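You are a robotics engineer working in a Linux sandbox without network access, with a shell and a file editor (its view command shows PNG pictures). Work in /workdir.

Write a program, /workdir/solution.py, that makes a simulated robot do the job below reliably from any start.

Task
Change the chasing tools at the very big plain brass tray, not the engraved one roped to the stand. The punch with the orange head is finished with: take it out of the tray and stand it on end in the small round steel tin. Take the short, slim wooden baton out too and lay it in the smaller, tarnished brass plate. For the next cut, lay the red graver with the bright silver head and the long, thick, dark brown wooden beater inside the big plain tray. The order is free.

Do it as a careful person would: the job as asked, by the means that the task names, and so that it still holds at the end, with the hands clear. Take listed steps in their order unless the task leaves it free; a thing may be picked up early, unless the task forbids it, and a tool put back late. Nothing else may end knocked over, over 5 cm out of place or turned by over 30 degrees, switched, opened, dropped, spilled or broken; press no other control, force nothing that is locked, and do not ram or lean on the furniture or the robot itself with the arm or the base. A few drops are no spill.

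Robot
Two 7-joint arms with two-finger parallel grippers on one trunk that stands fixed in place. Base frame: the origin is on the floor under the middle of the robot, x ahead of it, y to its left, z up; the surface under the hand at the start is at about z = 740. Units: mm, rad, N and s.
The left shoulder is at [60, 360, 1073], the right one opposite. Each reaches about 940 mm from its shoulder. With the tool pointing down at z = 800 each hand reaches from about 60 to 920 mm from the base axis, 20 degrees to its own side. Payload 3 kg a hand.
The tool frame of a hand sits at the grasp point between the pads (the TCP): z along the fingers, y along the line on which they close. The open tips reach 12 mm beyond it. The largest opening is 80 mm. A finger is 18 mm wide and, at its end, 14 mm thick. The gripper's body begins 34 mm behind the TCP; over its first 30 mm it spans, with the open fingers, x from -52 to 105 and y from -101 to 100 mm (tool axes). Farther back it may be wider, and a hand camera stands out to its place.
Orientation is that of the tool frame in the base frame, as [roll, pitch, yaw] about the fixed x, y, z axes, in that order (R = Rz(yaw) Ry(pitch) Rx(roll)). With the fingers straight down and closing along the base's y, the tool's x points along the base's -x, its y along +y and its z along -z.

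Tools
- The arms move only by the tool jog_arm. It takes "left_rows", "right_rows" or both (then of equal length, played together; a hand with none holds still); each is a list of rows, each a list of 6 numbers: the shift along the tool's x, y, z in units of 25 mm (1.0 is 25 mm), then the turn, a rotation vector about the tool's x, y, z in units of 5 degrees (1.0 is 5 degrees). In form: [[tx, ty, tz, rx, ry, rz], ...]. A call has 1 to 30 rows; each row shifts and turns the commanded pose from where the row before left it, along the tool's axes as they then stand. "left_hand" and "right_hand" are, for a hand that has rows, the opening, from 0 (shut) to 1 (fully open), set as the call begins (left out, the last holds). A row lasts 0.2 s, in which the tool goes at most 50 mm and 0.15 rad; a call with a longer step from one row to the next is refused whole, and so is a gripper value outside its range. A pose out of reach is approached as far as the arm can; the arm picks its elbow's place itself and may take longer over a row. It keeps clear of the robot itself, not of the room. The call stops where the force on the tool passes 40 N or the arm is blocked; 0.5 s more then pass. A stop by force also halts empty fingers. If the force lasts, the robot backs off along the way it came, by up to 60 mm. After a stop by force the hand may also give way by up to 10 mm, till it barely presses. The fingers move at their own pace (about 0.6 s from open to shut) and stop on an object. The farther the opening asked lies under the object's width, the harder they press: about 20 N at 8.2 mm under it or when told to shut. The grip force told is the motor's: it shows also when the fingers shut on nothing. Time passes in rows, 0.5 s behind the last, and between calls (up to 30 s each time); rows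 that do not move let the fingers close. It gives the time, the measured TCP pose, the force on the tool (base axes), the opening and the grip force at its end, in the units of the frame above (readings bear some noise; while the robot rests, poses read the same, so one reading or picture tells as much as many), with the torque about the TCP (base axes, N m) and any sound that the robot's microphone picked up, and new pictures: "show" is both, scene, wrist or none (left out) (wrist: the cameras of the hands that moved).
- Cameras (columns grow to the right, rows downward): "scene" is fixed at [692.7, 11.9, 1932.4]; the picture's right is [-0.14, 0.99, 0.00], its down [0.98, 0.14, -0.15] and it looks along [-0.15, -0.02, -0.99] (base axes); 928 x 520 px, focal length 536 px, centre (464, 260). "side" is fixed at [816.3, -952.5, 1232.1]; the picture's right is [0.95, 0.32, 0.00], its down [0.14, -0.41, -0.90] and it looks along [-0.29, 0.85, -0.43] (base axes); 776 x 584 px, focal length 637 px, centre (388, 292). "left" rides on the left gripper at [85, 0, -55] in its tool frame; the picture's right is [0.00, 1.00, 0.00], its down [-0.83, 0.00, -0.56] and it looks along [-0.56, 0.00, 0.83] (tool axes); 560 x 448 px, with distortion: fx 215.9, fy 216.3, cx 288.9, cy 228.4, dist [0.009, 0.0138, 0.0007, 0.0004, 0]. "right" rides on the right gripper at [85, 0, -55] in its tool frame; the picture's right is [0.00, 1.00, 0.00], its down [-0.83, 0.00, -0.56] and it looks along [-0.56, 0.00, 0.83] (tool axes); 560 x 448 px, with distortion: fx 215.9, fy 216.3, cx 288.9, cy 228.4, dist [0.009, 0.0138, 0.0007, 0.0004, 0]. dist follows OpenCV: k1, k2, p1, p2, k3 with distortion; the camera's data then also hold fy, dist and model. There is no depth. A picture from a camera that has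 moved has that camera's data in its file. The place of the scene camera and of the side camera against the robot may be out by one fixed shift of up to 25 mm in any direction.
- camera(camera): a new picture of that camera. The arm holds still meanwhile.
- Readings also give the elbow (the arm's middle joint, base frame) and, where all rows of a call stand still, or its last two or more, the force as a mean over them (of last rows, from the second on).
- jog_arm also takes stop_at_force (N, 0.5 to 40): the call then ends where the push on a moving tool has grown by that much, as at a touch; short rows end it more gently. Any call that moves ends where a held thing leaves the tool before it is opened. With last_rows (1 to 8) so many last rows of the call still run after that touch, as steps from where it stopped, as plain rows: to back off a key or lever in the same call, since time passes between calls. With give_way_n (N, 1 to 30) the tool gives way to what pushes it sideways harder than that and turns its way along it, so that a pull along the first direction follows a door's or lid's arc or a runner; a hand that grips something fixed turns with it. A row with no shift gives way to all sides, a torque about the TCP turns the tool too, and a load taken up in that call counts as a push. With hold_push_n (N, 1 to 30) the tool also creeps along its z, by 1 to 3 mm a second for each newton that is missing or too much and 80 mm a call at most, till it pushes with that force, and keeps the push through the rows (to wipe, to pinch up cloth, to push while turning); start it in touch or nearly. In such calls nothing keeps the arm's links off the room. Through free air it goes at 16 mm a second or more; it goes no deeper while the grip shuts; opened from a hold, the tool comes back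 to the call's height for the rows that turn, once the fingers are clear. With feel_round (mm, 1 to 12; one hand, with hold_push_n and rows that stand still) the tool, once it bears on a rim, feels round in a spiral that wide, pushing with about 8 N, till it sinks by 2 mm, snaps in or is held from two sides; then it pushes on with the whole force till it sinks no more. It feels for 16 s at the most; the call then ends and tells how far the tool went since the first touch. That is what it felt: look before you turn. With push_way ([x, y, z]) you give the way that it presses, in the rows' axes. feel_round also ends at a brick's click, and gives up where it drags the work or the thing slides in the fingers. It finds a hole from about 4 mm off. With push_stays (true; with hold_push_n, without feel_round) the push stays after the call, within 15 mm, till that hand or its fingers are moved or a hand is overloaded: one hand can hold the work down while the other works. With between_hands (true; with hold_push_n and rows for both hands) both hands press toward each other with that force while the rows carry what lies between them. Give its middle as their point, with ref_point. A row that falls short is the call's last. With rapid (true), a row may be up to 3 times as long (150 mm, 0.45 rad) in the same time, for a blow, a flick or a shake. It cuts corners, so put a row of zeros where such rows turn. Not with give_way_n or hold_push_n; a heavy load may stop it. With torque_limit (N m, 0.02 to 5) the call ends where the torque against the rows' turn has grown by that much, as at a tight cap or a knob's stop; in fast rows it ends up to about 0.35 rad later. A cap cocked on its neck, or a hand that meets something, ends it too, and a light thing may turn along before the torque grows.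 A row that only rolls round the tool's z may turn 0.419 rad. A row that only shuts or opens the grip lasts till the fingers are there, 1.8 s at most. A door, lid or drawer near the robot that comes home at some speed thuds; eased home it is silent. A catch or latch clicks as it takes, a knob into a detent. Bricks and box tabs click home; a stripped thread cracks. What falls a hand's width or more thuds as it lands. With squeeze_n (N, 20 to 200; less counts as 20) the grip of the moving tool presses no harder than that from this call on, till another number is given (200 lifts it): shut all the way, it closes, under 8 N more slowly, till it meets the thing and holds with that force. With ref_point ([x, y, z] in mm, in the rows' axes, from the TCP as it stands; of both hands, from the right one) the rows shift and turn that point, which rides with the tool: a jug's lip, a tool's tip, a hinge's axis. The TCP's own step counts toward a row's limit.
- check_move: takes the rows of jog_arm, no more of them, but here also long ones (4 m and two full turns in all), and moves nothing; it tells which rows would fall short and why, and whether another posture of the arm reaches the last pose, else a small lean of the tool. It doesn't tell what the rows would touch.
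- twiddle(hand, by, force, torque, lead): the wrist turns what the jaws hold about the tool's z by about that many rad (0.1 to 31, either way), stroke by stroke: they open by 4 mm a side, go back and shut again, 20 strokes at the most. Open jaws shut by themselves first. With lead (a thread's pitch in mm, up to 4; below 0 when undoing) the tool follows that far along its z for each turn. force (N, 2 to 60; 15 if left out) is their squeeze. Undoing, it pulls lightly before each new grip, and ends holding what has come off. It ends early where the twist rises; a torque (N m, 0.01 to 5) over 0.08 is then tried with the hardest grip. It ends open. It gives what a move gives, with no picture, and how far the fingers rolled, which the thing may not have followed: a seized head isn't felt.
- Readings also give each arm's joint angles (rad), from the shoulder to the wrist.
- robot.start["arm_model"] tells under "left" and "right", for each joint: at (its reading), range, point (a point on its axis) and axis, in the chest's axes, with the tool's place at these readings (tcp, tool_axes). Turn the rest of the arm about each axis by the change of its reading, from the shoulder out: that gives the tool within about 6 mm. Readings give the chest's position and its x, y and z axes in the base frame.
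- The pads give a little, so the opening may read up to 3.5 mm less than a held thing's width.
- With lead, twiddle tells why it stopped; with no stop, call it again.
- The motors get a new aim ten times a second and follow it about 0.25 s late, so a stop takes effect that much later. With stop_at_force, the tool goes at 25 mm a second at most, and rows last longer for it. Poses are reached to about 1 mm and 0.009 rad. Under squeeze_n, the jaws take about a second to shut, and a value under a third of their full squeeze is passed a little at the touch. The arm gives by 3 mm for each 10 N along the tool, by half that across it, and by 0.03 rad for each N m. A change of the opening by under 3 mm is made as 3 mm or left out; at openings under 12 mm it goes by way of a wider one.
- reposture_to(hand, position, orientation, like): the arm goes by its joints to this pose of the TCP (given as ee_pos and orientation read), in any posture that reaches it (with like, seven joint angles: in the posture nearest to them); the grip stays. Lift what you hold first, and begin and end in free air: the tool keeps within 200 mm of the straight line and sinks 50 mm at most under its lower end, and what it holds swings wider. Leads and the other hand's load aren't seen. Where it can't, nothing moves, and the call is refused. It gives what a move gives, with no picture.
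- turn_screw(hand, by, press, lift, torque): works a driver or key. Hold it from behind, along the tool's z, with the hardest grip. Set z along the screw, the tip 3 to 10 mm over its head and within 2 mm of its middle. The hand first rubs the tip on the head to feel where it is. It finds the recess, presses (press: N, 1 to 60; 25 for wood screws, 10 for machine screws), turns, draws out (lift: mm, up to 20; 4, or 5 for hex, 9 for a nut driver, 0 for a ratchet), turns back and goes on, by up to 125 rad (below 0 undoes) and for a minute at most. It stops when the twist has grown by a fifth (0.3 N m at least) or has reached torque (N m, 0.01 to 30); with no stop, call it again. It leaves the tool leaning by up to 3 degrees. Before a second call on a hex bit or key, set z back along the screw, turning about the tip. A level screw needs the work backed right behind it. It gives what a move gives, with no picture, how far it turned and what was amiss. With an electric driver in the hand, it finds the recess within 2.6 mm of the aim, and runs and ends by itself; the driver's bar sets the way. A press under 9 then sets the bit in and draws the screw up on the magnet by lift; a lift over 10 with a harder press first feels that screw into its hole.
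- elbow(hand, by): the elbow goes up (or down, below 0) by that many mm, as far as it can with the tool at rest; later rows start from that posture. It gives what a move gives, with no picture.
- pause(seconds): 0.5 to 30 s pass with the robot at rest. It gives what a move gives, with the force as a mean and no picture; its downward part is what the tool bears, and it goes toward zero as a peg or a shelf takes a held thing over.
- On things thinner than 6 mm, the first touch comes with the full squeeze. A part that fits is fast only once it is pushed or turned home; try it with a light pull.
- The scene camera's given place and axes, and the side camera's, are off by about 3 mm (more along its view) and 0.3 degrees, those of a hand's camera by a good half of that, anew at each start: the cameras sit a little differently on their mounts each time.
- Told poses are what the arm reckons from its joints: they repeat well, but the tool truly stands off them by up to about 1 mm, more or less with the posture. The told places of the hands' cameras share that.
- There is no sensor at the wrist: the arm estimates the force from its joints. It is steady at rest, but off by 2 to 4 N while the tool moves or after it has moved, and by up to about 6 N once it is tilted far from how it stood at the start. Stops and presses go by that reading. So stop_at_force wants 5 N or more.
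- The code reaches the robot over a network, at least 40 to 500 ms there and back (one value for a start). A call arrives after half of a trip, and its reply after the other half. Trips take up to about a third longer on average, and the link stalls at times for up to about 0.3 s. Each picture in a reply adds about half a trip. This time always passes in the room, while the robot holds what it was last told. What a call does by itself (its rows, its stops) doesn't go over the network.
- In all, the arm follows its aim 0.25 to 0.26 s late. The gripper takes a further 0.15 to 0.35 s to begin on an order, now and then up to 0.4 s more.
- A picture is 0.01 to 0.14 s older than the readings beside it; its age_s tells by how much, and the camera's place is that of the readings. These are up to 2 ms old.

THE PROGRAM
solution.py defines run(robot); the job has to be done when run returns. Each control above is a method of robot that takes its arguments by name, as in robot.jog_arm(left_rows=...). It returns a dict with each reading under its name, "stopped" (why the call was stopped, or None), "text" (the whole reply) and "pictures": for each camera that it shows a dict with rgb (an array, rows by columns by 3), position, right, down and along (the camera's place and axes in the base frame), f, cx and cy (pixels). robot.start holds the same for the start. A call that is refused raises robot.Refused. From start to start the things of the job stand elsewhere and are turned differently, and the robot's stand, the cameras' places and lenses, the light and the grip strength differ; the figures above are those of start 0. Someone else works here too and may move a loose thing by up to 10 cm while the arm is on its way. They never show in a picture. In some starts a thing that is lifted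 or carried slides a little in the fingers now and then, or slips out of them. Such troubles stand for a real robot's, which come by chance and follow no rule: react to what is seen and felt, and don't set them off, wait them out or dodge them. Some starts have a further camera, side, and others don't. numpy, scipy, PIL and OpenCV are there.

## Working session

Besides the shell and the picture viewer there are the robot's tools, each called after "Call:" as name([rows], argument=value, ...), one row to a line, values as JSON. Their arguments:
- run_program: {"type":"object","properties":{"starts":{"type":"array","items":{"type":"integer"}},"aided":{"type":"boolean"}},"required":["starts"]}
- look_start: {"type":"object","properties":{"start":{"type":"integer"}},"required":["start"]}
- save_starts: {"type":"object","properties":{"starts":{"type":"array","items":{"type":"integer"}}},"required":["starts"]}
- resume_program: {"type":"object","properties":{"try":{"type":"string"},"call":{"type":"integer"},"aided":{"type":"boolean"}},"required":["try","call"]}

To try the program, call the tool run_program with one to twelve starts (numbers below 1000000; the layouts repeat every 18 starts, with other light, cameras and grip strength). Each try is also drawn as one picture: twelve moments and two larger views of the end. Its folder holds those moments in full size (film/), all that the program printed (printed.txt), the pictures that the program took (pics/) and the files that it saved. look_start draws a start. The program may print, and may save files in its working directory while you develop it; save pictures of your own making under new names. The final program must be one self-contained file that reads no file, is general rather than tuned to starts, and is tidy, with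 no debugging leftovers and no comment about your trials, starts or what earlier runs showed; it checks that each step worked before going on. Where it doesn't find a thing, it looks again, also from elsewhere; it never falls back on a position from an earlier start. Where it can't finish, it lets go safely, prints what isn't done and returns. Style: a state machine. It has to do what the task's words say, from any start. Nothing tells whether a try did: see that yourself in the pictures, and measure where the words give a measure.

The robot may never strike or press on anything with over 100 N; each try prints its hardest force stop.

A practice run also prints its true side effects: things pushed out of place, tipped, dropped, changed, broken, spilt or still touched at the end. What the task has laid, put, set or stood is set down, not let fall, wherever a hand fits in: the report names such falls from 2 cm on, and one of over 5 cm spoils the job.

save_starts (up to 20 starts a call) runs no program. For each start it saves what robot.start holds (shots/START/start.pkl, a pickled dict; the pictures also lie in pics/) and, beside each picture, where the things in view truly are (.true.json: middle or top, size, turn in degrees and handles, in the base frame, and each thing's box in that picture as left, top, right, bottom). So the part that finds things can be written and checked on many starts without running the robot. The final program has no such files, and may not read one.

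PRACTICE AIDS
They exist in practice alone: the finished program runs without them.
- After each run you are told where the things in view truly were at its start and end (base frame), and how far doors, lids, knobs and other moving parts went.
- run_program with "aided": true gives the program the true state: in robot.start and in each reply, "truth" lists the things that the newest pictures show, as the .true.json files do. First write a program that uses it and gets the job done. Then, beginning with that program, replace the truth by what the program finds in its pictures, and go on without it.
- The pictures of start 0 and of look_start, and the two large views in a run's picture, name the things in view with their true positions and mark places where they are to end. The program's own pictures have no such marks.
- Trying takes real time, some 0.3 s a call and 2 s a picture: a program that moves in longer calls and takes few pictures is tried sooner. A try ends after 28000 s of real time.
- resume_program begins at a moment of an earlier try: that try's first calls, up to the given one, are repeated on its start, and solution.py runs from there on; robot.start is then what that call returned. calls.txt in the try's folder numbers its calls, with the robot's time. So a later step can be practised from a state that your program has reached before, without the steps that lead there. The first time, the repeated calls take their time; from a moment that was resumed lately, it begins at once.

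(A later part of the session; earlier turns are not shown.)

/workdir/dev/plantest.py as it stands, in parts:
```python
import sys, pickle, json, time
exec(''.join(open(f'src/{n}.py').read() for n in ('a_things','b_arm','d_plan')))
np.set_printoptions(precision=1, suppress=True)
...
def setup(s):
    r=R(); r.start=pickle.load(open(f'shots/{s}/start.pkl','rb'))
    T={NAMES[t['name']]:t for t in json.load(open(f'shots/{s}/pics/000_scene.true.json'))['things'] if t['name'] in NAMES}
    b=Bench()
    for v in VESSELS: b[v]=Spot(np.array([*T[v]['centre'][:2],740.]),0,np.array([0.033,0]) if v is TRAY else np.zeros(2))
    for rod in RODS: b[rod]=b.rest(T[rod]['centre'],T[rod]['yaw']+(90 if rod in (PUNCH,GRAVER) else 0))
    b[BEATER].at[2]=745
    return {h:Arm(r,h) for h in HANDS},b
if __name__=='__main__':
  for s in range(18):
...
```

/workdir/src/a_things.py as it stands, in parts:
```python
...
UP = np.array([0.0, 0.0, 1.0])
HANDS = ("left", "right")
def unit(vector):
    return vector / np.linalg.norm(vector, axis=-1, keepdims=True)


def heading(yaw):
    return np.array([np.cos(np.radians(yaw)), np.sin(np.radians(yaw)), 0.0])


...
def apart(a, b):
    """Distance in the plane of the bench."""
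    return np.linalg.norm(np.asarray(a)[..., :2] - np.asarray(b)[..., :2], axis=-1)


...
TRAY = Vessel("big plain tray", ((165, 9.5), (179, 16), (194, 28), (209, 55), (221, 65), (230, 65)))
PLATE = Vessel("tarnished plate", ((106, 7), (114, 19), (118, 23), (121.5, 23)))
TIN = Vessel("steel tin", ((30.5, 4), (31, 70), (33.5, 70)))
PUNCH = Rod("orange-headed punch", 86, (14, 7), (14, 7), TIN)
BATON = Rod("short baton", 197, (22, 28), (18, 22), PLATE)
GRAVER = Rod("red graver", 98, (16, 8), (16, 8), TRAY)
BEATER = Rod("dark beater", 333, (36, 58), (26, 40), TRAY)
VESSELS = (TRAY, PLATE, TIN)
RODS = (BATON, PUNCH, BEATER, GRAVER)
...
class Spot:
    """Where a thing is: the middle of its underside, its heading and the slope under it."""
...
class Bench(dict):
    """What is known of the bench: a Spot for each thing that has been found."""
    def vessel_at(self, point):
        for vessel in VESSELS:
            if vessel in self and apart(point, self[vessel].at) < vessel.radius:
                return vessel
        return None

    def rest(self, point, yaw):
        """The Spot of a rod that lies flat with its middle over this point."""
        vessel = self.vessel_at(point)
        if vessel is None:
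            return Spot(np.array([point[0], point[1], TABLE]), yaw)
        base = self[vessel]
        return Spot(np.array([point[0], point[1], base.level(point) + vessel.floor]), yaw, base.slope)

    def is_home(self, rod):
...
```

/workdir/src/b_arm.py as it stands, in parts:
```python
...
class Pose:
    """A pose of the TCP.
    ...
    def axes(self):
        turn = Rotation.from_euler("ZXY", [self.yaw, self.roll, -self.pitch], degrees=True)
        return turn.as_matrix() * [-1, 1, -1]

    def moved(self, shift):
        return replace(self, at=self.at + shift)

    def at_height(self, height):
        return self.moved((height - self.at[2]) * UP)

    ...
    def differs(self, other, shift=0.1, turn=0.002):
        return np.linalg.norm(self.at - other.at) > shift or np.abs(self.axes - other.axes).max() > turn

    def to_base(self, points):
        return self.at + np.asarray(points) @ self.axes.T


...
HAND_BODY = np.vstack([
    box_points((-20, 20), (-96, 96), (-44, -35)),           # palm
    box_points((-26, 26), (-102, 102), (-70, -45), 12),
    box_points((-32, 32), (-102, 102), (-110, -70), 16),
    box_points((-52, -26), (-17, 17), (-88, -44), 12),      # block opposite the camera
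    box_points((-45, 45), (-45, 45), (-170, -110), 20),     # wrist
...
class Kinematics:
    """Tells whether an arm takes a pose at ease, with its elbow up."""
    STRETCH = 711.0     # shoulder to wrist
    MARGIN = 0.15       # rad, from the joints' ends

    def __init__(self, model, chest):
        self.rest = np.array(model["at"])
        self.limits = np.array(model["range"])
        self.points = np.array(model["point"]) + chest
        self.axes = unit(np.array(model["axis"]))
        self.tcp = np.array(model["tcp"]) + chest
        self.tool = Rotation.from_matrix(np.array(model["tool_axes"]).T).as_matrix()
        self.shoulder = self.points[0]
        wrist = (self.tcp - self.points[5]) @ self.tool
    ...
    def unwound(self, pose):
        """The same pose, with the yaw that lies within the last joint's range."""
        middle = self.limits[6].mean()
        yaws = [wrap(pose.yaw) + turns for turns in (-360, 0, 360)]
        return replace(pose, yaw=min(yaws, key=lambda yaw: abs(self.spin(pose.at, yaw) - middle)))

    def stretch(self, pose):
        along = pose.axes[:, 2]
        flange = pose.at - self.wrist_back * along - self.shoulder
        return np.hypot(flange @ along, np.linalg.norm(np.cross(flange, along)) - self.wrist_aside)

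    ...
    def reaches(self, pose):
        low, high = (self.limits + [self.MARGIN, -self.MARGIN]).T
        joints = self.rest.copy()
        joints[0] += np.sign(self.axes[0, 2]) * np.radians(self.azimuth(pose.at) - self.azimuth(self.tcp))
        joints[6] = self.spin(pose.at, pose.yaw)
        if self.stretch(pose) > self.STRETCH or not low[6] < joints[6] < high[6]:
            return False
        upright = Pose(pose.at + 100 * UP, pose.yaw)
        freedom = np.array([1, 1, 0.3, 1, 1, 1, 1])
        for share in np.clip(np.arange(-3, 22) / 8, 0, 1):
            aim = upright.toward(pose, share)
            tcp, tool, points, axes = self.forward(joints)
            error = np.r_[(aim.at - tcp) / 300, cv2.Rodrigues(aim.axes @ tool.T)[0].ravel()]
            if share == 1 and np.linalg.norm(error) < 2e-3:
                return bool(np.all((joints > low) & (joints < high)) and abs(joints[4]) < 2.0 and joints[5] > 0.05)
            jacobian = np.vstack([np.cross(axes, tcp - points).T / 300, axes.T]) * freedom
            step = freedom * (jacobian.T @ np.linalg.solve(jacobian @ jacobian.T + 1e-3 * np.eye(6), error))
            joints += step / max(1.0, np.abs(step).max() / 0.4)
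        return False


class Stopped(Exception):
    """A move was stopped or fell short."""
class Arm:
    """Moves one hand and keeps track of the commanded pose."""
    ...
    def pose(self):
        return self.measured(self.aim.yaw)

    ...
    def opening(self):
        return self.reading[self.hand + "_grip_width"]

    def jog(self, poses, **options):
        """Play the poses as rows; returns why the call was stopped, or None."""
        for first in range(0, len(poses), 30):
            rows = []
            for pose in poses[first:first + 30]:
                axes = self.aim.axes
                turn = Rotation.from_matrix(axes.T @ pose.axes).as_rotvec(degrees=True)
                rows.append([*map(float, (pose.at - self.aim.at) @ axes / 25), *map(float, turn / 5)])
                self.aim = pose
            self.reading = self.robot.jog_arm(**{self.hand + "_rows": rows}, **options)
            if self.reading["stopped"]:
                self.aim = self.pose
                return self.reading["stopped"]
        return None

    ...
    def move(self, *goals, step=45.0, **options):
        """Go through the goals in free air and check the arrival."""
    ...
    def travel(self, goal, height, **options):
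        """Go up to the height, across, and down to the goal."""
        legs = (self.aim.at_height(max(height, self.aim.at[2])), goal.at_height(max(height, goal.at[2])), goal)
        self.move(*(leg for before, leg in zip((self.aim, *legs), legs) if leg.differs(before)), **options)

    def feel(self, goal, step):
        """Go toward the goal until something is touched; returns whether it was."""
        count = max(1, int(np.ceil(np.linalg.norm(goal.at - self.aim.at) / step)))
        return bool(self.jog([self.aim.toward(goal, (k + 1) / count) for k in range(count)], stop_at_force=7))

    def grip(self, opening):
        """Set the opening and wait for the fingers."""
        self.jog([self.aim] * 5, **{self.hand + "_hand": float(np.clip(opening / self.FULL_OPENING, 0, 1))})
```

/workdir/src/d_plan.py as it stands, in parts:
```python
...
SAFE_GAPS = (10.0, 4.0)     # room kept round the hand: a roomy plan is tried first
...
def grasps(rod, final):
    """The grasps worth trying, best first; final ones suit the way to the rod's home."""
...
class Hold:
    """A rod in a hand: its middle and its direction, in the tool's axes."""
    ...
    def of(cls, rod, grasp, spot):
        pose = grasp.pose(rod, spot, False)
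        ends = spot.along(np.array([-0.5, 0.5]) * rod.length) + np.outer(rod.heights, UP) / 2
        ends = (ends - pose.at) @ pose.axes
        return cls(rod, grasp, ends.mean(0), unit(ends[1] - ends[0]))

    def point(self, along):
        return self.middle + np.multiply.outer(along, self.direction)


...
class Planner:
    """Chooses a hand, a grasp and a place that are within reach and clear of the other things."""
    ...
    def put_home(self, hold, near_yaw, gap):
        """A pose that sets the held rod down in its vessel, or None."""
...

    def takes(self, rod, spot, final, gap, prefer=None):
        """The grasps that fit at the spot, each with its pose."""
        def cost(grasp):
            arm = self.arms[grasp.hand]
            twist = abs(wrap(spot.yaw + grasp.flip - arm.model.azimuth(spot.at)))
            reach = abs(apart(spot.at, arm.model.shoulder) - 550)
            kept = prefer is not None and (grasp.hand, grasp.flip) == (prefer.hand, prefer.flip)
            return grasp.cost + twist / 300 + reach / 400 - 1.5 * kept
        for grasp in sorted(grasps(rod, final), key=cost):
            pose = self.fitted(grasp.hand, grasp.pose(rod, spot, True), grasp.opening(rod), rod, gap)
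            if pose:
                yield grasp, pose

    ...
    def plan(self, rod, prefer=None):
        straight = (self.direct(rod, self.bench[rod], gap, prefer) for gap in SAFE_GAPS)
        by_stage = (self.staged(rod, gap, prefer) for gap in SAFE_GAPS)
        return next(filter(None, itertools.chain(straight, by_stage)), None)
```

```bash
cd /workdir; cat > dev/t1.py <<'E'
src=open('dev/plantest.py').read().split("if __name__")[0].replace("for n in ('a_things','b_arm','d_plan')))","for n in ('a_things','b_arm','d_plan')).replace('            if share == 1 and','            if share==1: self.last=(joints.copy(),np.linalg.norm(error))\\n            if share == 1 and'))")
exec(src)
np.set_printoptions(precision=2)
for s in (3,0):
    arms,b=setup(s); P=Planner(arms,b); print(s,b[BEATER].at,b[TRAY].at)
    for g in grasps(BEATER,True):
        if g.hand!='right' or g.flip!=180: continue
        m=arms['right'].model; p=m.unwound(g.pose(BEATER,b[BEATER],True)); m.last=None
        print(g.along,round(m.stretch(p)),m.reaches(p),m.last)
print(m.limits)
E
python3 dev/t1.py; grep "go right" runs/004_start6/printed.txt | cut -c1-250 | head -20
```

```text
3 [876.  11. 745.] [614. 290. 740.]
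10 750 False None
0 741 False None
-10 731 False None
-20 722 False None
-30 712 False None
-40 703 False (array([ 0.4 ,  1.78,  0.09,  0.03,  0.04,  0.85, -3.41]), np.float64(0.00010462390364981381))
-50 693 False (array([ 0.4 ,  1.85,  0.09, -0.08,  0.04,  0.89, -3.41]), np.float64(6.356996668166214e-05))
-60 684 False (array([ 0.41,  1.9 ,  0.09, -0.17,  0.04,  0.93, -3.41]), np.float64(4.652960480116851e-05))
-70 675 False (array([ 0.41,  1.95,  0.09, -0.25,  0.04,  0.96, -3.42]), np.float64(3.569895010263205e-05))
-80 665 True (array([ 0.33,  1.14,  0.11,  1.25,  0.08,  0.28, -3.47]), np.float64(5.063076271811217e-05))
-90 656 True (array([ 0.32,  1.1 ,  0.11,  1.32,  0.09,  0.25, -3.48]), np.float64(5.697323792656129e-05))
0 [826. -39. 745.] [564. 240. 740.]
10 686 False (array([ 0.4 ,  1.88,  0.16, -0.15, -0.02,  0.93, -3.44]), np.float64(4.9244771370355284e-05))
0 677 True (array([ 0.27,  1.18,  0.17,  1.16, -0.05,  0.33, -3.41]), np.float64(4.511373592760713e-05))
-10 667 True (array([ 0.26,  1.15,  0.17,  1.24, -0.04,  0.3 , -3.42]), np.float64(4.335427469117883e-05))
-20 658 True (array([ 0.25,  1.11,  0.18,  1.3 , -0.04,  0.26, -3.42]), np.float64(4.483133967991172e-05))
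-30 649 True (array([ 0.24,  1.08,  0.18,  1.36, -0.04,  0.23, -3.43]), np.float64(4.878978529452641e-05))
-40 639 True (array([ 0.23,  1.06,  0.18,  1.42, -0.03,  0.2 , -3.43]), np.float64(5.484383532203356e-05))
-50 630 True (array([ 0.22,  1.03,  0.18,  1.48, -0.03,  0.18, -3.44]), np.float64(6.283095215586665e-05))
-60 621 True (array([ 0.21,  1.  ,  0.19,  1.53, -0.03,  0.15, -3.45]), np.float64(7.269331377281122e-05))
-70 612 True (array([ 0.2 ,  0.98,  0.19,  1.58, -0.02,  0.12, -3.46]), np.float64(8.443336811465025e-05))
-80 602 True (array([ 0.2 ,  0.96,  0.19,  1.63, -0.01,  0.1 , -3.47]), np.float64(9.803377019498846e-05))
-90 593 True (array([ 0.18,  0.94,  0.2 ,  1.68, -0.01,  0.07, -3.48]), np.float64(0.0001133703487662884))
[[-2.86  2.86]
 [-1.73  1.73]
 [-2.86  2.86]
 [ 0.1   3.04]
 [-2.86  2.86]
 [-0.58  3.12]
 [-3.65  2.08]]
go right [767.81 -44.74 802.  ] err [-0.41  0.24  0.5 ] rot err 0.003 F [2.0, 0.6, -6.7] T [-0.11, 0.49, -0.02] w 45.8 t 13.3 None q [0.326, 1.098, 0.155, 1.042, -0.164, 1.014, -0.127]
go right [767.81 -44.74 762.  ] err [ 0.29 -0.26  0.3 ] rot err 0.005 F [2.1, -1.6, -4.9] T [0.21, 0.37, -0.07] w 45.8 t 28.4 None q [0.333, 1.182, 0.148, 0.995, -0.166, 0.974, -0.133]
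go right [752.43 -56.21 802.  ] err [ 0.17 -0.49 -0.5 ] rot err 0.005 F [3.2, 0.0, -4.4] T [0.01, 0.61, -0.21] w 44.4 t 40.3 None q [0.311, 1.012, 0.152, 1.206, -0.161, 0.934, -0.119]
go right [752.43 -56.21 762.  ] err [-0.03 -0.79  0.9 ] rot err 0.003 F [3.9, 1.0, 1.2] T [-0.19, 0.44, 0.23] w 44.4 t 55.8 None q [0.316, 1.089, 0.145, 1.171, -0.162, 0.89, -0.126]
go right [737.04 -68.68 802.  ] err [-0.54  0.48  0.  ] rot err 0.003 F [2.4, -1.6, -7.7] T [0.18, 0.38, 0.08] w 43.8 t 68.4 None q [0.295, 0.937, 0.15, 1.346, -0.157, 0.867, -0.124]
go right [737.04 -68.68 762.  ] err [0.96 0.18 0.3 ] rot err 0.005 F [4.1, 0.3, -4.2] T [0.0, 0.57, 0.0] w 43.8 t 82.9 None q [0.3, 1.021, 0.141, 1.304, -0.162, 0.826, -0.127]
go right [713.47 -85.89 802.  ] err [-0.67  0.29 -0.6 ] rot err 0.004 F [2.3, 0.9, -5.1] T [-0.02, 0.55, 0.37] w 42.3 t 95.6 None q [0.274, 0.85, 0.15, 1.511, -0.159, 0.794, -0.129]
go right [713.47 -85.89 762.  ] err [0.53 0.89 0.9 ] rot err 0.002 F [3.1, -0.9, -1.4] T [0.16, 0.44, 0.02] w 42.3 t 110.3 None q [0.283, 0.929, 0.14, 1.478, -0.166, 0.745, -0.124]
```

```bash
cd /workdir; python3 - <<'E'
s=open('src/b_arm.py').read()
s=s.replace("upright = Pose(pose.at + 100 * UP, pose.yaw)","upright = Pose(pose.at - self.wrist_back * (pose.axes[:, 2] + UP), pose.yaw)")
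s=s.replace("""            joints += step / max(1.0, np.abs(step).max() / 0.4)
""","""            joints += step / max(1.0, np.abs(step).max() / 0.4)
            joints[3] = max(joints[3], self.STRAIGHT_ELBOW)
""")
s=s.replace("""    MARGIN = 0.15       # rad, from the joints' ends
""","""    MARGIN = 0.15       # rad, from the joints' ends
    STRAIGHT_ELBOW = 0.55
""")
open('src/b_arm.py','w').write(s)
E
python3 dev/plantest.py 2>&1 | egrep "==|beater|STAGE|NONE" | paste - - | cut -c1-200
```

```text
== 0	   beater   right s  10 flip 180 p -28 r  0 sk   0 take y  215 | put [572.2 245.7 775.2] y  215 p-28    0.1s
== 1	   beater   left  s  10 flip 180 p -28 r  0 sk   0 take y -145 | put [522.2 245.7 775.2] y -145 p-28    0.0s
== 2	   beater   left  s  10 flip 180 p -28 r  0 sk   0 take y -145 | put [522.2 295.7 775.2] y -145 p-28    0.0s
== 3	   beater   right s -40 flip 180 p -28 r  0 sk   0 take y  215 | put [581.2 267.1 771.7] y  215 p-28    0.1s
== 4	   beater   right s  10 flip 180 p -28 r  0 sk   0 take y  215 | put [572.2 295.7 775.2] y  215 p-28    0.1s
== 5	   beater   left  s  10 flip 180 p -28 r  0 sk   0 take y -145 | put [521.1 347.1 775.2] y -135 p-28    0.1s
== 6	   beater   right s  10 flip 180 p -28 r  0 sk   0 take y  215 | put [522.2 245.7 775.2] y  215 p-28    0.1s
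== 7	   beater   left  s  10 flip 180 p -28 r  0 sk   0 take y -145 | put [572.2 345.7 775.2] y -145 p-28    0.1s
== 8	   beater   right s  10 flip 180 p -28 r  0 sk   0 take y  215 | put [572.2 295.7 775.2] y  215 p-28    0.1s
== 9	   beater   left  s  10 flip 180 p -28 r  0 sk   0 take y -145 | put [572.2 345.7 775.2] y -145 p-28    0.1s
== 10	   punch    left  s -12 flip 180 p   0 r  0 sk   0 take y -180 | put [546.7 342.8 761.9] y  -34 p  0  STAGE  0.5s
   beater   left  s  10 flip 180 p -28 r  0 sk   0 take y -145 | put [571.1 397.1 775.2] y -135 p-28    0.1s	== 11
   beater   right s  10 flip 180 p -28 r  0 sk   0 take y  215 | put [572.2 295.7 775.2] y  215 p-28    0.0s	== 12
   beater   right s  10 flip 180 p -28 r  0 sk   0 take y  215 | put [572.2 245.7 775.2] y  215 p-28    0.0s	== 13
   beater   right s  10 flip 180 p -28 r  0 sk   0 take y  215 | put [572.2 295.7 775.2] y  215 p-28    0.1s	== 14
   beater   right s -60 flip 180 p -28 r  0 sk   0 take y  215 | put [564.9 305.6 770.4] y  215 p-28    0.0s	== 15
   beater   left  s  10 flip 180 p -28 r  0 sk   0 take y -145 | put [572.2 345.7 775.2] y -145 p-28    0.0s	== 16
   beater   right s  10 flip 180 p -28 r  0 sk   0 take y  215 | put [572.2 295.7 775.2] y  215 p-28    0.0s	== 17
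   beater   right s  10 flip 180 p -28 r  0 sk   0 take y  215 | put [572.2 245.7 775.2] y  215 p-28    0.0s	
```

```bash
cd /workdir; cat > src/e_job.py <<'E'

# ------------------------------------------------------------------- the job

class State(enum.Enum):
    SURVEY = enum.auto()
    CHOOSE = enum.auto()
    APPROACH = enum.auto()
    GRASP = enum.auto()
    CARRY = enum.auto()
    SET_DOWN = enum.auto()
    CONFIRM = enum.auto()
    RECOVER = enum.auto()
    FINISH = enum.auto()
    END = enum.auto()


TRAVEL_HEIGHT = 960.0       # of an empty hand's TCP
LOAD_HEIGHT = 865.0         # of the underside of what is carried
MAX_TRIES = 7               # for each rod
MAX_RECOVERIES = 14
# Where the hands' cameras look over the bench from: hand, x, y, yaw, pitch.
SURVEYS = (
    (("left", 440, 380, 0, -15), ("left", 560, 140, 0, -5), ("right", 440, -340, 0, -15), ("right", 600, -80, 0, -5)),
    (("left", 580, 420, -30, -15), ("left", 420, 60, 20, -20), ("right", 560, -400, 30, -15), ("right", 440, -60, -20, -20)),
)


class Job:
    def __init__(self, robot):
        self.robot = robot
        self.arms = {hand: Arm(robot, hand) for hand in HANDS}
        self.bench = Bench()
        self.planner = Planner(self.arms, self.bench)
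        self.set_down = set()           # the rods that the hand itself has put at home
        self.tries = dict.fromkeys(RODS, 0)
        self.recoveries = 0
        self.rod = self.plan = self.hold = None

    def run(self):
        handlers = {State.SURVEY: self.survey, State.CHOOSE: self.choose, State.APPROACH: self.approach,
                    State.GRASP: self.grasp, State.CARRY: self.carry, State.SET_DOWN: self.put_down,
                    State.CONFIRM: self.confirm, State.RECOVER: self.recover, State.FINISH: self.finish}
        state = State.SURVEY
        while state is not State.END:
            trace(self, state)
            try:
                state = handlers[state]()
            except (Stopped, self.robot.Refused) as trouble:
                print(f"{state.name}: {trouble}")
                self.recoveries += 1
                state = State.RECOVER if self.recoveries <= MAX_RECOVERIES else State.END
        for rod in self.undone():
            print(f"Not done: the {rod.name} is not in the {rod.home.name}.")

    # ---- helpers

    @property
    def arm(self):
        return self.arms[self.plan.grasp.hand]

    def undone(self):
        return [rod for rod in RODS if rod not in self.set_down or not self.bench.is_home(rod)]

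    def park(self, arm):
        pose = Pose(np.array([230.0, 650.0 * arm.side, 1100.0]), 55.0 * arm.side)
        arm.travel(pose, pose.at[2])

    def make_way(self, hand):
        self.park(self.arms["left" if hand == "right" else "right"])

    def look(self, arm):
        return take_view(self, arm)

    def update(self, things, views, near=True):
        """Note where the views show these things; returns whether all were found."""
        found = 0
        for thing in things:
            spot = locate(thing, views, self.bench, self.bench.get(thing) if near else None)
            if spot:
                self.bench[thing] = spot
                found += 1
        return found == len(things)

    def is_holding(self):
        width = self.hold.rod.width(self.hold.grasp.along)
        return 0.45 * width < self.arm.opening < 1.25 * width + 4

    def let_go(self):
        """Open the fingers and draw the hand back."""
        arm, hold = self.arm, self.hold
        arm.grip(max(hold.grasp.opening(hold.rod), arm.opening + 12))
        self.hold = None
        back = unit(UP - arm.aim.axes[:, 2]) if hold.rod is PUNCH else UP
        arm.move(arm.aim.moved(50 * back), step=15)

    def sink(self, goal, above, below):
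        """Go down past the goal until the hand or its load touches; returns the height left."""
        arm = self.arm
        if not arm.feel(goal.moved(above * UP), 5.0):
            arm.feel(goal.moved(-below * UP), 1.0)
        return arm.pose.at[2] - goal.at[2]

    # ---- states

    def survey(self):
        """Look over the whole bench, and again from elsewhere if something is missing."""
        for first, stations in enumerate(SURVEYS):
            views = []
            for hand, x, y, yaw, pitch in stations:
                self.make_way(hand)
                self.arms[hand].travel(Pose(np.array([x, y, 1100.0]), yaw, pitch), 1100, opening=Arm.FULL_OPENING)
                views.append(self.look(self.arms[hand]))
            if not first:
                self.bench.clear()
            if self.update(VESSELS + RODS, views, near=False):
                break
        return State.CHOOSE if any(self.tries[rod] < MAX_TRIES for rod in self.undone()) and self.next_plan() else State.FINISH

    def next_plan(self):
        for rod in self.undone():
            if self.tries[rod] < MAX_TRIES and rod in self.bench and rod.home in self.bench:
                self.rod, self.plan = rod, self.planner.plan(rod)
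                if self.plan:
                    return True
        return False

    def choose(self):
        if not self.next_plan():
            return State.SURVEY
        self.tries[self.rod] += 1
        return State.APPROACH

    def approach(self):
        """Come down over the rod, looking at it on the way and following it."""
        rod, views = self.rod, []
        for height, aside in ((190, 60), (80, 0), (80, 0), (80, 0)):
            before, arm = self.plan, self.arm
            self.make_way(arm.hand)
            across = heading(self.bench[rod].yaw + 90)
            across *= np.sign(across @ (arm.model.shoulder - before.take.at))
            hover = before.take.moved(height * UP + aside * across)
            near = apart(arm.aim.at, hover.at) < 90 and abs(arm.aim.yaw - hover.yaw) < 50
            arm.travel(hover, 0 if near else TRAVEL_HEIGHT, opening=Arm.FULL_OPENING)
            views = [*views[-1:], self.look(arm)]
            self.update([vessel for vessel in VESSELS if vessel in self.bench], views)
            if not self.update([rod], views):
                print(f"The {rod.name} is not where it was.")
                return State.SURVEY
            self.plan = self.planner.plan(rod, before.grasp)
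            if not self.plan:
                return State.SURVEY
            if not aside and self.arm is arm and not self.plan.take.differs(before.take, 20, 0.3):
                return State.GRASP
        return State.CHOOSE

    def grasp(self):
        rod, arm, grasp, take = self.rod, self.arm, self.plan.grasp, self.plan.take
        arm.move(take.moved((rod.heights[1] + 30) * UP), step=20, opening=grasp.opening(rod))
        slim = max(rod.heights) < 20
        left = self.sink(take, 4 if slim else 0, 5 if slim else 0)
        if left > 5:
            raise Stopped(f"the fingers met something over the {rod.name}")
        if slim:
            arm.move(arm.pose.moved(1.0 * UP))
        arm.grip(0)
        self.hold = Hold.of(rod, grasp, self.bench[rod])
        self.set_down.discard(rod)
        if not self.is_holding():
            self.let_go()
            raise Stopped(f"the fingers missed the {rod.name}")
        arm.move(arm.aim.moved(25 * UP), step=8)
        return State.CARRY

    def over(self, pose):
        """The pose raised so that the held rod passes over everything."""
        ends = pose.to_base(self.hold.point(np.array([-0.5, 0.5]) * self.rod.length))
        lowest = min(ends[:, 2].min() - max(self.rod.heights) / 2, pose.to_base(HAND_BODY)[:, 2].min())
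        return pose.moved((LOAD_HEIGHT - lowest) * UP)

    def carry(self):
        """Take the rod over its place and look at the place once more."""
        rod, arm = self.rod, self.arm
        arm.move(self.over(arm.aim), step=20)
        if rod is BEATER and self.bench.vessel_at(arm.aim.at) is None and not self.plan.stage:
            # A long load is drawn toward the robot before it swings, clear of what stands at the back.
            back = heading(arm.aim.yaw)
            back *= np.sign(back @ (arm.model.shoulder - arm.aim.at))
            arm.move(arm.aim.moved(170 * back), step=25)
        for _ in range(4):
            before = self.plan.put
            arm.move(self.over(before), step=25)
            if not self.is_holding():
                raise Stopped(f"the {rod.name} has slipped out")
            views = [self.look(arm)]
            if self.plan.stage:
                return State.SET_DOWN
            if not self.update([rod.home], views):
                raise Stopped(f"the {rod.home.name} is not where it was")
            self.plan.put = self.planner.put(self.hold, before.yaw - self.hold.grasp.flip)
            if self.plan.put is None:
                raise Stopped(f"no way to set the {rod.name} down")
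            if not self.plan.put.differs(before, 25, 0.3):
                return State.SET_DOWN
        raise Stopped(f"the {rod.home.name} keeps moving")

    def put_down(self):
        rod, arm, put = self.rod, self.arm, self.plan.put
        arm.move(self.over(put), step=20)
        if rod is not PUNCH or self.plan.stage:
            arm.move(put.moved(45 * UP), step=20)
        left = self.sink(put, 12, 12)
        trace(self, f"touch {left:.1f}")
        if not self.is_holding():
            raise Stopped(f"the {rod.name} has slipped out")
        if left > 20:
            raise Stopped(f"the {rod.name} met something over its place")
        pose, hold = arm.pose, self.hold
        self.let_go()
        if rod is PUNCH and not self.plan.stage:
            self.bench[rod] = Spot(self.bench[TIN].at, on_end=True)
        else:
            self.bench[rod] = self.bench.rest(pose.to_base(hold.middle), pose.yaw - hold.grasp.flip)
        if not self.plan.stage:
            self.set_down.add(rod)
        return State.CONFIRM

    def confirm(self):
        """See that the rod has stayed where it was put."""
        arm, rod = self.arm, self.rod
        pose = arm.aim.at_height(TRAVEL_HEIGHT)
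        if self.bench[rod].on_end:
            arm.move(pose)
            pose = replace(pose, pitch=-10)
        arm.move(pose, opening=Arm.FULL_OPENING)
        seen = self.update([rod], [self.look(arm)])
        return State.CHOOSE if seen and (self.plan.stage or self.bench.is_home(rod)) else State.SURVEY

    def recover(self):
        for arm in self.arms.values():
            arm.aim = arm.pose
        if self.hold and self.is_holding():
            return State.CARRY
        if self.hold:
            self.bench.pop(self.rod, None)
            self.hold = None
        return State.SURVEY

    def finish(self):
        for arm in self.arms.values():
            self.park(arm)
        return State.END


def run(robot):
    Job(robot).run()
E
python3 - <<'E'
s=open('src/b_arm.py').read()
s=s.replace('''    def jog(self, poses, **options):
        """Play the poses as rows; returns why the call was stopped, or None."""
''','''    def jog(self, poses, opening=None, **options):
        """Play the poses as rows; returns why the call was stopped, or None."""
        if opening is not None:
            options[self.hand + "_hand"] = float(np.clip(opening / self.FULL_OPENING, 0, 1))
''')
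s=s.replace('''self.jog([self.aim] * 5, **{self.hand + "_hand": float(np.clip(opening / self.FULL_OPENING, 0, 1))})''','''self.jog([self.aim] * 6, opening)''')
open('src/b_arm.py','w').write(s)
s=open('src/d_plan.py').read()
s=s.replace('''    def takes(self, rod''','''    def put(self, hold, near_yaw):
        return next(filter(None, (self.put_home(hold, near_yaw, gap) for gap in SAFE_GAPS)), None)

    def takes(self, rod''')
open('src/d_plan.py','w').write(s)
E
cat > dev/c_truth.py <<'E'

# ---- truth stand-in (development only)
import pickle
np.set_printoptions(precision=1, suppress=True, linewidth=170)
NAMES={'orange-headed punch':PUNCH,'punch tin':TIN,'short wooden baton':BATON,'tarnished brass plate':PLATE,'red graver':GRAVER,'big blank tray':TRAY,'dark wooden beater':BEATER}
LOG=[]; LAST={}; CUR=[None]
def trace(job,state):
    CUR[0]=getattr(state,'name',CUR[0])
    t=max(a.reading['clock'] for a in job.arms.values())
    extra=''
    if job.plan: extra=f"{job.rod.name} {job.plan.grasp.hand} at {job.arm.pose.at} y{job.arm.pose.yaw:.0f} p{job.arm.pose.pitch:.0f} w{job.arm.opening}"
    if state is State.GRASP: extra+=f" {job.plan.grasp} stage {job.plan.stage is not None}"
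    print(f"[{t:6.1f}] {getattr(state,'name',state)} {extra}")
def take_view(job,arm):
    r=job.robot.camera(camera=arm.hand); p=dict(r['pictures'][arm.hand]); truth=r.get('truth') or []
    q=dict(p); q['png']=cv2.imencode('.png',q.pop('rgb')[...,::-1])[1].tobytes()
    pose=arm.pose
    LOG.append(dict(pic=q,truth=truth,state=CUR[0],hand=arm.hand,pose=(pose.at,pose.yaw,pose.pitch,pose.roll),opening=arm.opening,rod=job.rod and job.rod.name,
        hold=job.hold and (job.hold.rod.name,job.hold.middle,job.hold.direction),clock=arm.reading['clock'],
        bench={k.name:(v.at.copy(),v.yaw,v.on_end) for k,v in job.bench.items()}))
    pickle.dump(LOG,open('log.pkl','wb'))
    for t in truth:
        if 'size' not in t: continue
        key=(tuple(t['centre']),t['yaw'],t['tilt'])
        if t['name'] in LAST and (np.abs(np.array(LAST[t['name']][0])-key[0]).max()>1.5): print('      moved',t['name'],LAST[t['name']],'->',key)
        LAST[t['name']]=key
    return truth
def locate(thing,views,bench,near):
    for truth in views[::-1]:
        for t in truth:
            if NAMES.get(t['name']) is thing:
                c=t['centre']
                if isinstance(thing,Vessel): return Spot(np.array([c[0],c[1],740.]),0,np.array([0.033,0]) if thing is TRAY else np.zeros(2))
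                if thing is PUNCH and t['tilt']<60: return Spot(bench[TIN].at,on_end=True)
                s=bench.rest(c,t['yaw']+(90 if thing in (PUNCH,GRAVER) else 0))
                if thing is BEATER and bench.vessel_at(c) is None: s.at[2]=c[2]-21
                return s
E
cat > dev/build.sh <<'E'
#!/bin/bash
cd /workdir
case $1 in
truth) cat src/a_things.py src/b_arm.py dev/c_truth.py src/d_plan.py src/e_job.py > solution.py;;
esac
python3 -m py_compile solution.py && wc -l solution.py
E
chmod +x dev/build.sh; dev/build.sh truth
```

```text
884 solution.py
```

Call:
run_program(starts=[0], aided=true)

```text
start 0: the program ran to its end; ended at 235 s after 108 calls; force stops 0; side effects: punch pot was pushed out of place; picture: runs/006_start0/film.png
truly, at the start (base frame, mm): orange-headed punch middle [488.0, 240.0, 751.0], turned -90.0 degrees; punch tin middle [528.0, -122.0, 775.0], turned 108.0 degrees; short wooden baton middle [560.0, 130.0, 760.0], turned 0.0 degrees; tarnished brass plate middle [462.0, -370.0, 751.0], turned 159.0 degrees; red graver middle [430.0, -129.0, 745.0], turned 0.0 degrees; big blank tray middle [564.0, 240.0, 775.0], turned -90.0 degrees; dark wooden beater middle [826.0, -39.0, 766.0], turned 35.0 degrees; power bank middle [711.0, 536.0, 749.0], turned -180.0 degrees; power bank plug middle [761.0, 536.0, 749.0], turned -178.0 degrees; cream plastic dish middle [653.0, 623.0, 753.0], turned -90.0 degrees; phone clamp jaw middle [742.0, 667.0, 817.0], slid to -0.1 (shut 0.0, open 18.0)
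truly, at the end (base frame, mm): orange-headed punch middle [528.0, -136.0, 778.0], turned 113.0 degrees; punch tin middle [522.0, -137.0, 775.0], turned 55.0 degrees; short wooden baton middle [461.0, -370.0, 758.0], turned -1.0 degrees; tarnished brass plate middle [462.0, -370.0, 751.0], turned 159.0 degrees; red graver middle [554.0, 155.0, 754.0], turned 110.0 degrees; big blank tray middle [564.0, 240.0, 775.0], turned -90.0 degrees; dark wooden beater middle [565.0, 240.0, 770.0], turned 35.0 degrees
truly, parts that move: phone clamp jaw slides from 0 (shut) to 18 (open) mm: -0.1 at the start, -0.1 to -0.1 on the way, -0.1 at the end
0, 913.0), -160.0, 9) -> ((475.0, -152.0, 778.0), 163.0, 39)
      moved punch tin ((528.0, -122.0, 775.0), 108.0, 0) -> ((472.0, -152.0, 775.0), 48.0, 0)
[ 111.8] CHOOSE orange-headed punch right at [ 531.5 -133.9  959.5] y110 p-10 w80.2
[ 111.8] APPROACH dark beater right at [ 531.5 -133.9  959.5] y110 p-10 w80.2
      moved black footed tray ((848.0, -440.0, 765.0), -90.0, 0) -> ((846.0, -445.0, 799.0), 0.0, 0)
      moved black footed tray ((846.0, -445.0, 799.0), 0.0, 0) -> ((847.0, -442.0, 782.0), -45.0, 0)
      moved black footed tray ((847.0, -442.0, 782.0), -45.0, 0) -> ((848.0, -440.0, 765.0), -90.0, 0)
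[ 118.5] GRASP dark beater right at [833.7 -34.2 849.1] y215 p-28 w80.2 Grasp(hand='right', along=10, flip=180, pitch=-28, roll=0, skew=0, cost=0.0) stage False
[ 128.9] CARRY dark beater right at [834.  -34.1 794.7] y215 p-28 w48.3
      moved dark wooden beater ((826.0, -39.0, 766.0), 35.0, 0) -> ((565.0, 241.0, 892.0), 35.0, 0)
[ 138.6] SET_DOWN dark beater right at [572.5 245.8 895.8] y215 p-28 w48.3
[ 147.8] touch -0.2 dark beater right at [572.1 245.4 775. ] y215 p-28 w48.3
[ 152.1] CONFIRM dark beater right at [571.8 245.1 824.4] y215 p-28 w80.2
      moved dark wooden beater ((565.0, 241.0, 892.0), 35.0, 0) -> ((565.0, 240.0, 770.0), 35.0, 2)
[ 153.8] CHOOSE dark beater right at [571.6 245.1 959.7] y215 p-28 w80.2
[ 153.8] APPROACH red graver right at [571.6 245.1 959.7] y215 p-28 w80.2
[ 163.7] GRASP red graver right at [ 429.3 -112.9  834. ] y120 p-15 w80.2 Grasp(hand='right', along=16, flip=0, pitch=-15, roll=0, skew=30, cost=4.616666666666667) stage False
[ 177.0] CARRY red graver right at [ 429.4 -112.8  779.8] y120 p-15 w9.5
      moved orange-headed punch ((475.0, -152.0, 778.0), 163.0, 39) -> ((528.0, -136.0, 778.0), 113.0, 38)
      moved punch tin ((472.0, -152.0, 775.0), 48.0, 0) -> ((522.0, -137.0, 775.0), 55.0, 0)
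      moved red graver ((430.0, -129.0, 745.0), 0.0, 87) -> ((563.0, 138.0, 874.0), -29.0, 87)
[ 185.5] SET_DOWN red graver right at [577.  148.  883.3] y30 p-15 w9.5
[ 195.6] touch -0.7 red graver right at [578.4 147.6 764.2] y30 p-15 w9.5
[ 199.9] CONFIRM red graver right at [577.5 148.  814.5] y30 p-15 w46.4
      moved red graver ((563.0, 138.0, 874.0), -60.0, 88) -> ((554.0, 155.0, 754.0), 110.0, 89)
[ 201.8] CHOOSE red graver right at [577.3 147.8 960.1] y30 p-15 w80.2
[ 201.8] SURVEY red graver right at [577.3 147.8 960.1] y30 p-15 w80.2
[ 229.3] FINISH red graver right at [ 599.6  -79.4 1099.1] y0 p-5 w80.2
```

View /workdir/runs/006_start0/film.png

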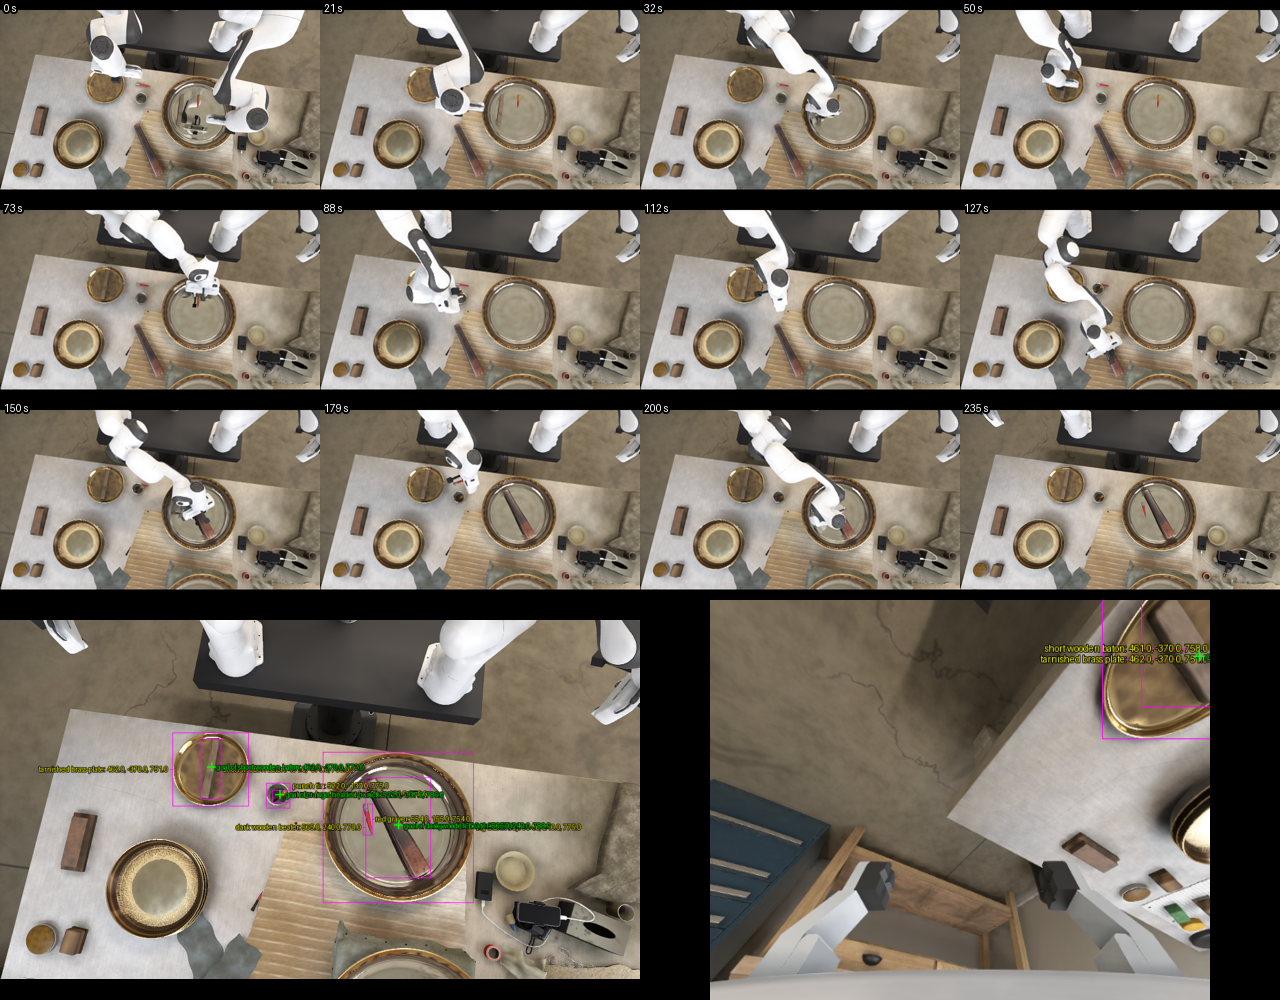

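```bash
cd /workdir; grep -v "black footed" runs/006_start0/printed.txt | head -50; cat runs/006_start0/calls.txt | sed -n 30,70p | paste - - - -; wc -l src/*
```

```text
[   0.0] SURVEY 
[  21.0] CHOOSE short baton right at [ 600.2  -80.1 1099.7] y-0 p-5 w80.2
[  21.0] APPROACH short baton right at [ 600.2  -80.1 1099.7] y-0 p-5 w80.2
[  26.4] GRASP short baton right at [564.6 129.8 847.6] y0 p0 w80.2 Grasp(hand='right', along=4, flip=0, pitch=0, roll=-6, skew=0, cost=0.5) stage False
[  36.3] CARRY short baton right at [564.9 129.9 792.6] y0 p0 w26.6
      moved short wooden baton ((560.0, 130.0, 760.0), 0.0, 2) -> ((461.0, -370.0, 881.0), -1.0, 6)
[  44.7] SET_DOWN short baton right at [ 466.6 -370.2  889.3] y-0 p0 w26.6
[  54.0] touch 0.4 short baton right at [ 466.6 -369.8  765.5] y-0 p0 w26.2
[  58.2] CONFIRM short baton right at [ 466.9 -370.   815.3] y-0 p0 w49.0
      moved short wooden baton ((461.0, -370.0, 881.0), -1.0, 6) -> ((461.0, -370.0, 758.0), -1.0, 0)
[  60.1] CHOOSE short baton right at [ 466.7 -369.6  960.2] y-0 p0 w80.2
[  60.1] APPROACH orange-headed punch right at [ 466.7 -369.6  960.2] y-0 p0 w80.2
[  69.3] GRASP orange-headed punch right at [453.1 240.3 842.1] y180 p-35 w80.2 Grasp(hand='right', along=-34, flip=180, pitch=-35, roll=0, skew=0, cost=0.0) stage False
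[  81.8] CARRY orange-headed punch right at [452.9 240.1 786.4] y180 p-35 w12.5
      moved orange-headed punch ((488.0, 240.0, 751.0), -90.0, 89) -> ((523.0, -112.0, 913.0), -160.0, 9)
[  88.4] SET_DOWN orange-headed punch right at [ 524.7 -115.   949.9] y110 p45 w12.5
[  99.0] touch 0.3 orange-headed punch right at [ 525.1 -115.8  823.8] y110 p45 w12.5
[ 107.5] CONFIRM orange-headed punch right at [ 530.9 -134.5  869.9] y110 p45 w37.6
      moved orange-headed punch ((523.0, -112.0, 913.0), -160.0, 9) -> ((475.0, -152.0, 778.0), 163.0, 39)
      moved punch tin ((528.0, -122.0, 775.0), 108.0, 0) -> ((472.0, -152.0, 775.0), 48.0, 0)
[ 111.8] CHOOSE orange-headed punch right at [ 531.5 -133.9  959.5] y110 p-10 w80.2
[ 111.8] APPROACH dark beater right at [ 531.5 -133.9  959.5] y110 p-10 w80.2
[ 118.5] GRASP dark beater right at [833.7 -34.2 849.1] y215 p-28 w80.2 Grasp(hand='right', along=10, flip=180, pitch=-28, roll=0, skew=0, cost=0.0) stage False
[ 128.9] CARRY dark beater right at [834.  -34.1 794.7] y215 p-28 w48.3
      moved dark wooden beater ((826.0, -39.0, 766.0), 35.0, 0) -> ((565.0, 241.0, 892.0), 35.0, 0)
[ 138.6] SET_DOWN dark beater right at [572.5 245.8 895.8] y215 p-28 w48.3
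[ 147.8] touch -0.2 dark beater right at [572.1 245.4 775. ] y215 p-28 w48.3
[ 152.1] CONFIRM dark beater right at [571.8 245.1 824.4] y215 p-28 w80.2
      moved dark wooden beater ((565.0, 241.0, 892.0), 35.0, 0) -> ((565.0, 240.0, 770.0), 35.0, 2)
[ 153.8] CHOOSE dark beater right at [571.6 245.1 959.7] y215 p-28 w80.2
[ 153.8] APPROACH red graver right at [571.6 245.1 959.7] y215 p-28 w80.2
[ 163.7] GRASP red graver right at [ 429.3 -112.9  834. ] y120 p-15 w80.2 Grasp(hand='right', along=16, flip=0, pitch=-15, roll=0, skew=30, cost=4.616666666666667) stage False
[ 177.0] CARRY red graver right at [ 429.4 -112.8  779.8] y120 p-15 w9.5
      moved orange-headed punch ((475.0, -152.0, 778.0), 163.0, 39) -> ((528.0, -136.0, 778.0), 113.0, 38)
      moved punch tin ((472.0, -152.0, 775.0), 48.0, 0) -> ((522.0, -137.0, 775.0), 55.0, 0)
      moved red graver ((430.0, -129.0, 745.0), 0.0, 87) -> ((563.0, 138.0, 874.0), -29.0, 87)
[ 185.5] SET_DOWN red graver right at [577.  148.  883.3] y30 p-15 w9.5
[ 195.6] touch -0.7 red graver right at [578.4 147.6 764.2] y30 p-15 w9.5
[ 199.9] CONFIRM red graver right at [577.5 148.  814.5] y30 p-15 w46.4
      moved red graver ((563.0, 138.0, 874.0), -60.0, 88) -> ((554.0, 155.0, 754.0), 110.0, 89)
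[ 201.8] CHOOSE red graver right at [577.3 147.8 960.1] y30 p-15 w80.2
[ 201.8] SURVEY red graver right at [577.3 147.8 960.1] y30 p-15 w80.2
[ 229.3] FINISH red graver right at [ 599.6  -79.4 1099.1] y0 p-5 w80.2
30 60.4 s camera	31 67.3 s jog_arm	32 67.5 s camera	33 69.3 s jog_arm
34 69.5 s camera	35 71.4 s jog_arm	36 73.5 s jog_arm	37 76.2 s jog_arm
38 77.5 s jog_arm	39 79.9 s jog_arm	40 81.8 s jog_arm	41 83.9 s jog_arm
42 88.4 s jog_arm	43 88.6 s camera	44 89.9 s jog_arm	45 95.2 s jog_arm
46 99.0 s jog_arm	47 105.7 s jog_arm	48 107.5 s jog_arm	49 109.0 s jog_arm
50 111.8 s jog_arm	51 112.0 s camera	52 116.3 s jog_arm	53 116.5 s camera
54 118.5 s jog_arm	55 118.7 s camera	56 120.1 s jog_arm	57 123.7 s jog_arm
58 124.5 s jog_arm	59 127.0 s jog_arm	60 128.9 s jog_arm	61 131.2 s jog_arm
62 133.9 s jog_arm	63 138.6 s jog_arm	64 138.8 s camera	65 140.2 s jog_arm
66 142.3 s jog_arm	67 144.4 s jog_arm	68 147.8 s jog_arm	69 150.2 s jog_arm
70 152.1 s jog_arm			
  171 src/a_things.py
  230 src/b_arm.py
  191 src/d_plan.py
  255 src/e_job.py
  847 total
```

```bash
cd /workdir; cat > dev/e5.py <<'E'
def run(robot):
    arm=Arm(robot,'right') if 'arm_model' in robot.start else None
E
cat > dev/x5.py <<'E'

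import pickle
np.set_printoptions(precision=1, suppress=True, linewidth=170)
def show(robot,tag,cams=('side','right')):
    for c in cams:
        r=robot.camera(camera=c)
    print(tag,[(t['name'][-8:],t['centre'],t['yaw'],t['tilt']) for t in r['truth'] if 'punch' in t['name']])
def run(robot):
    print(robot.start['text'][:900])
    show(robot,'start')
    for w in (17,22,27,32,38):
        r=robot.jog_arm(right_rows=[[0]*6]*6,right_hand=w/80)
        print(w,r['clock'],r['right_grip_width'],r['right_force'],r['right_ee_pos'],r['stopped'])
        show(robot,str(w))
E
cat src/a_things.py dev/x5.py > solution.py
```

```text
(no output)
```

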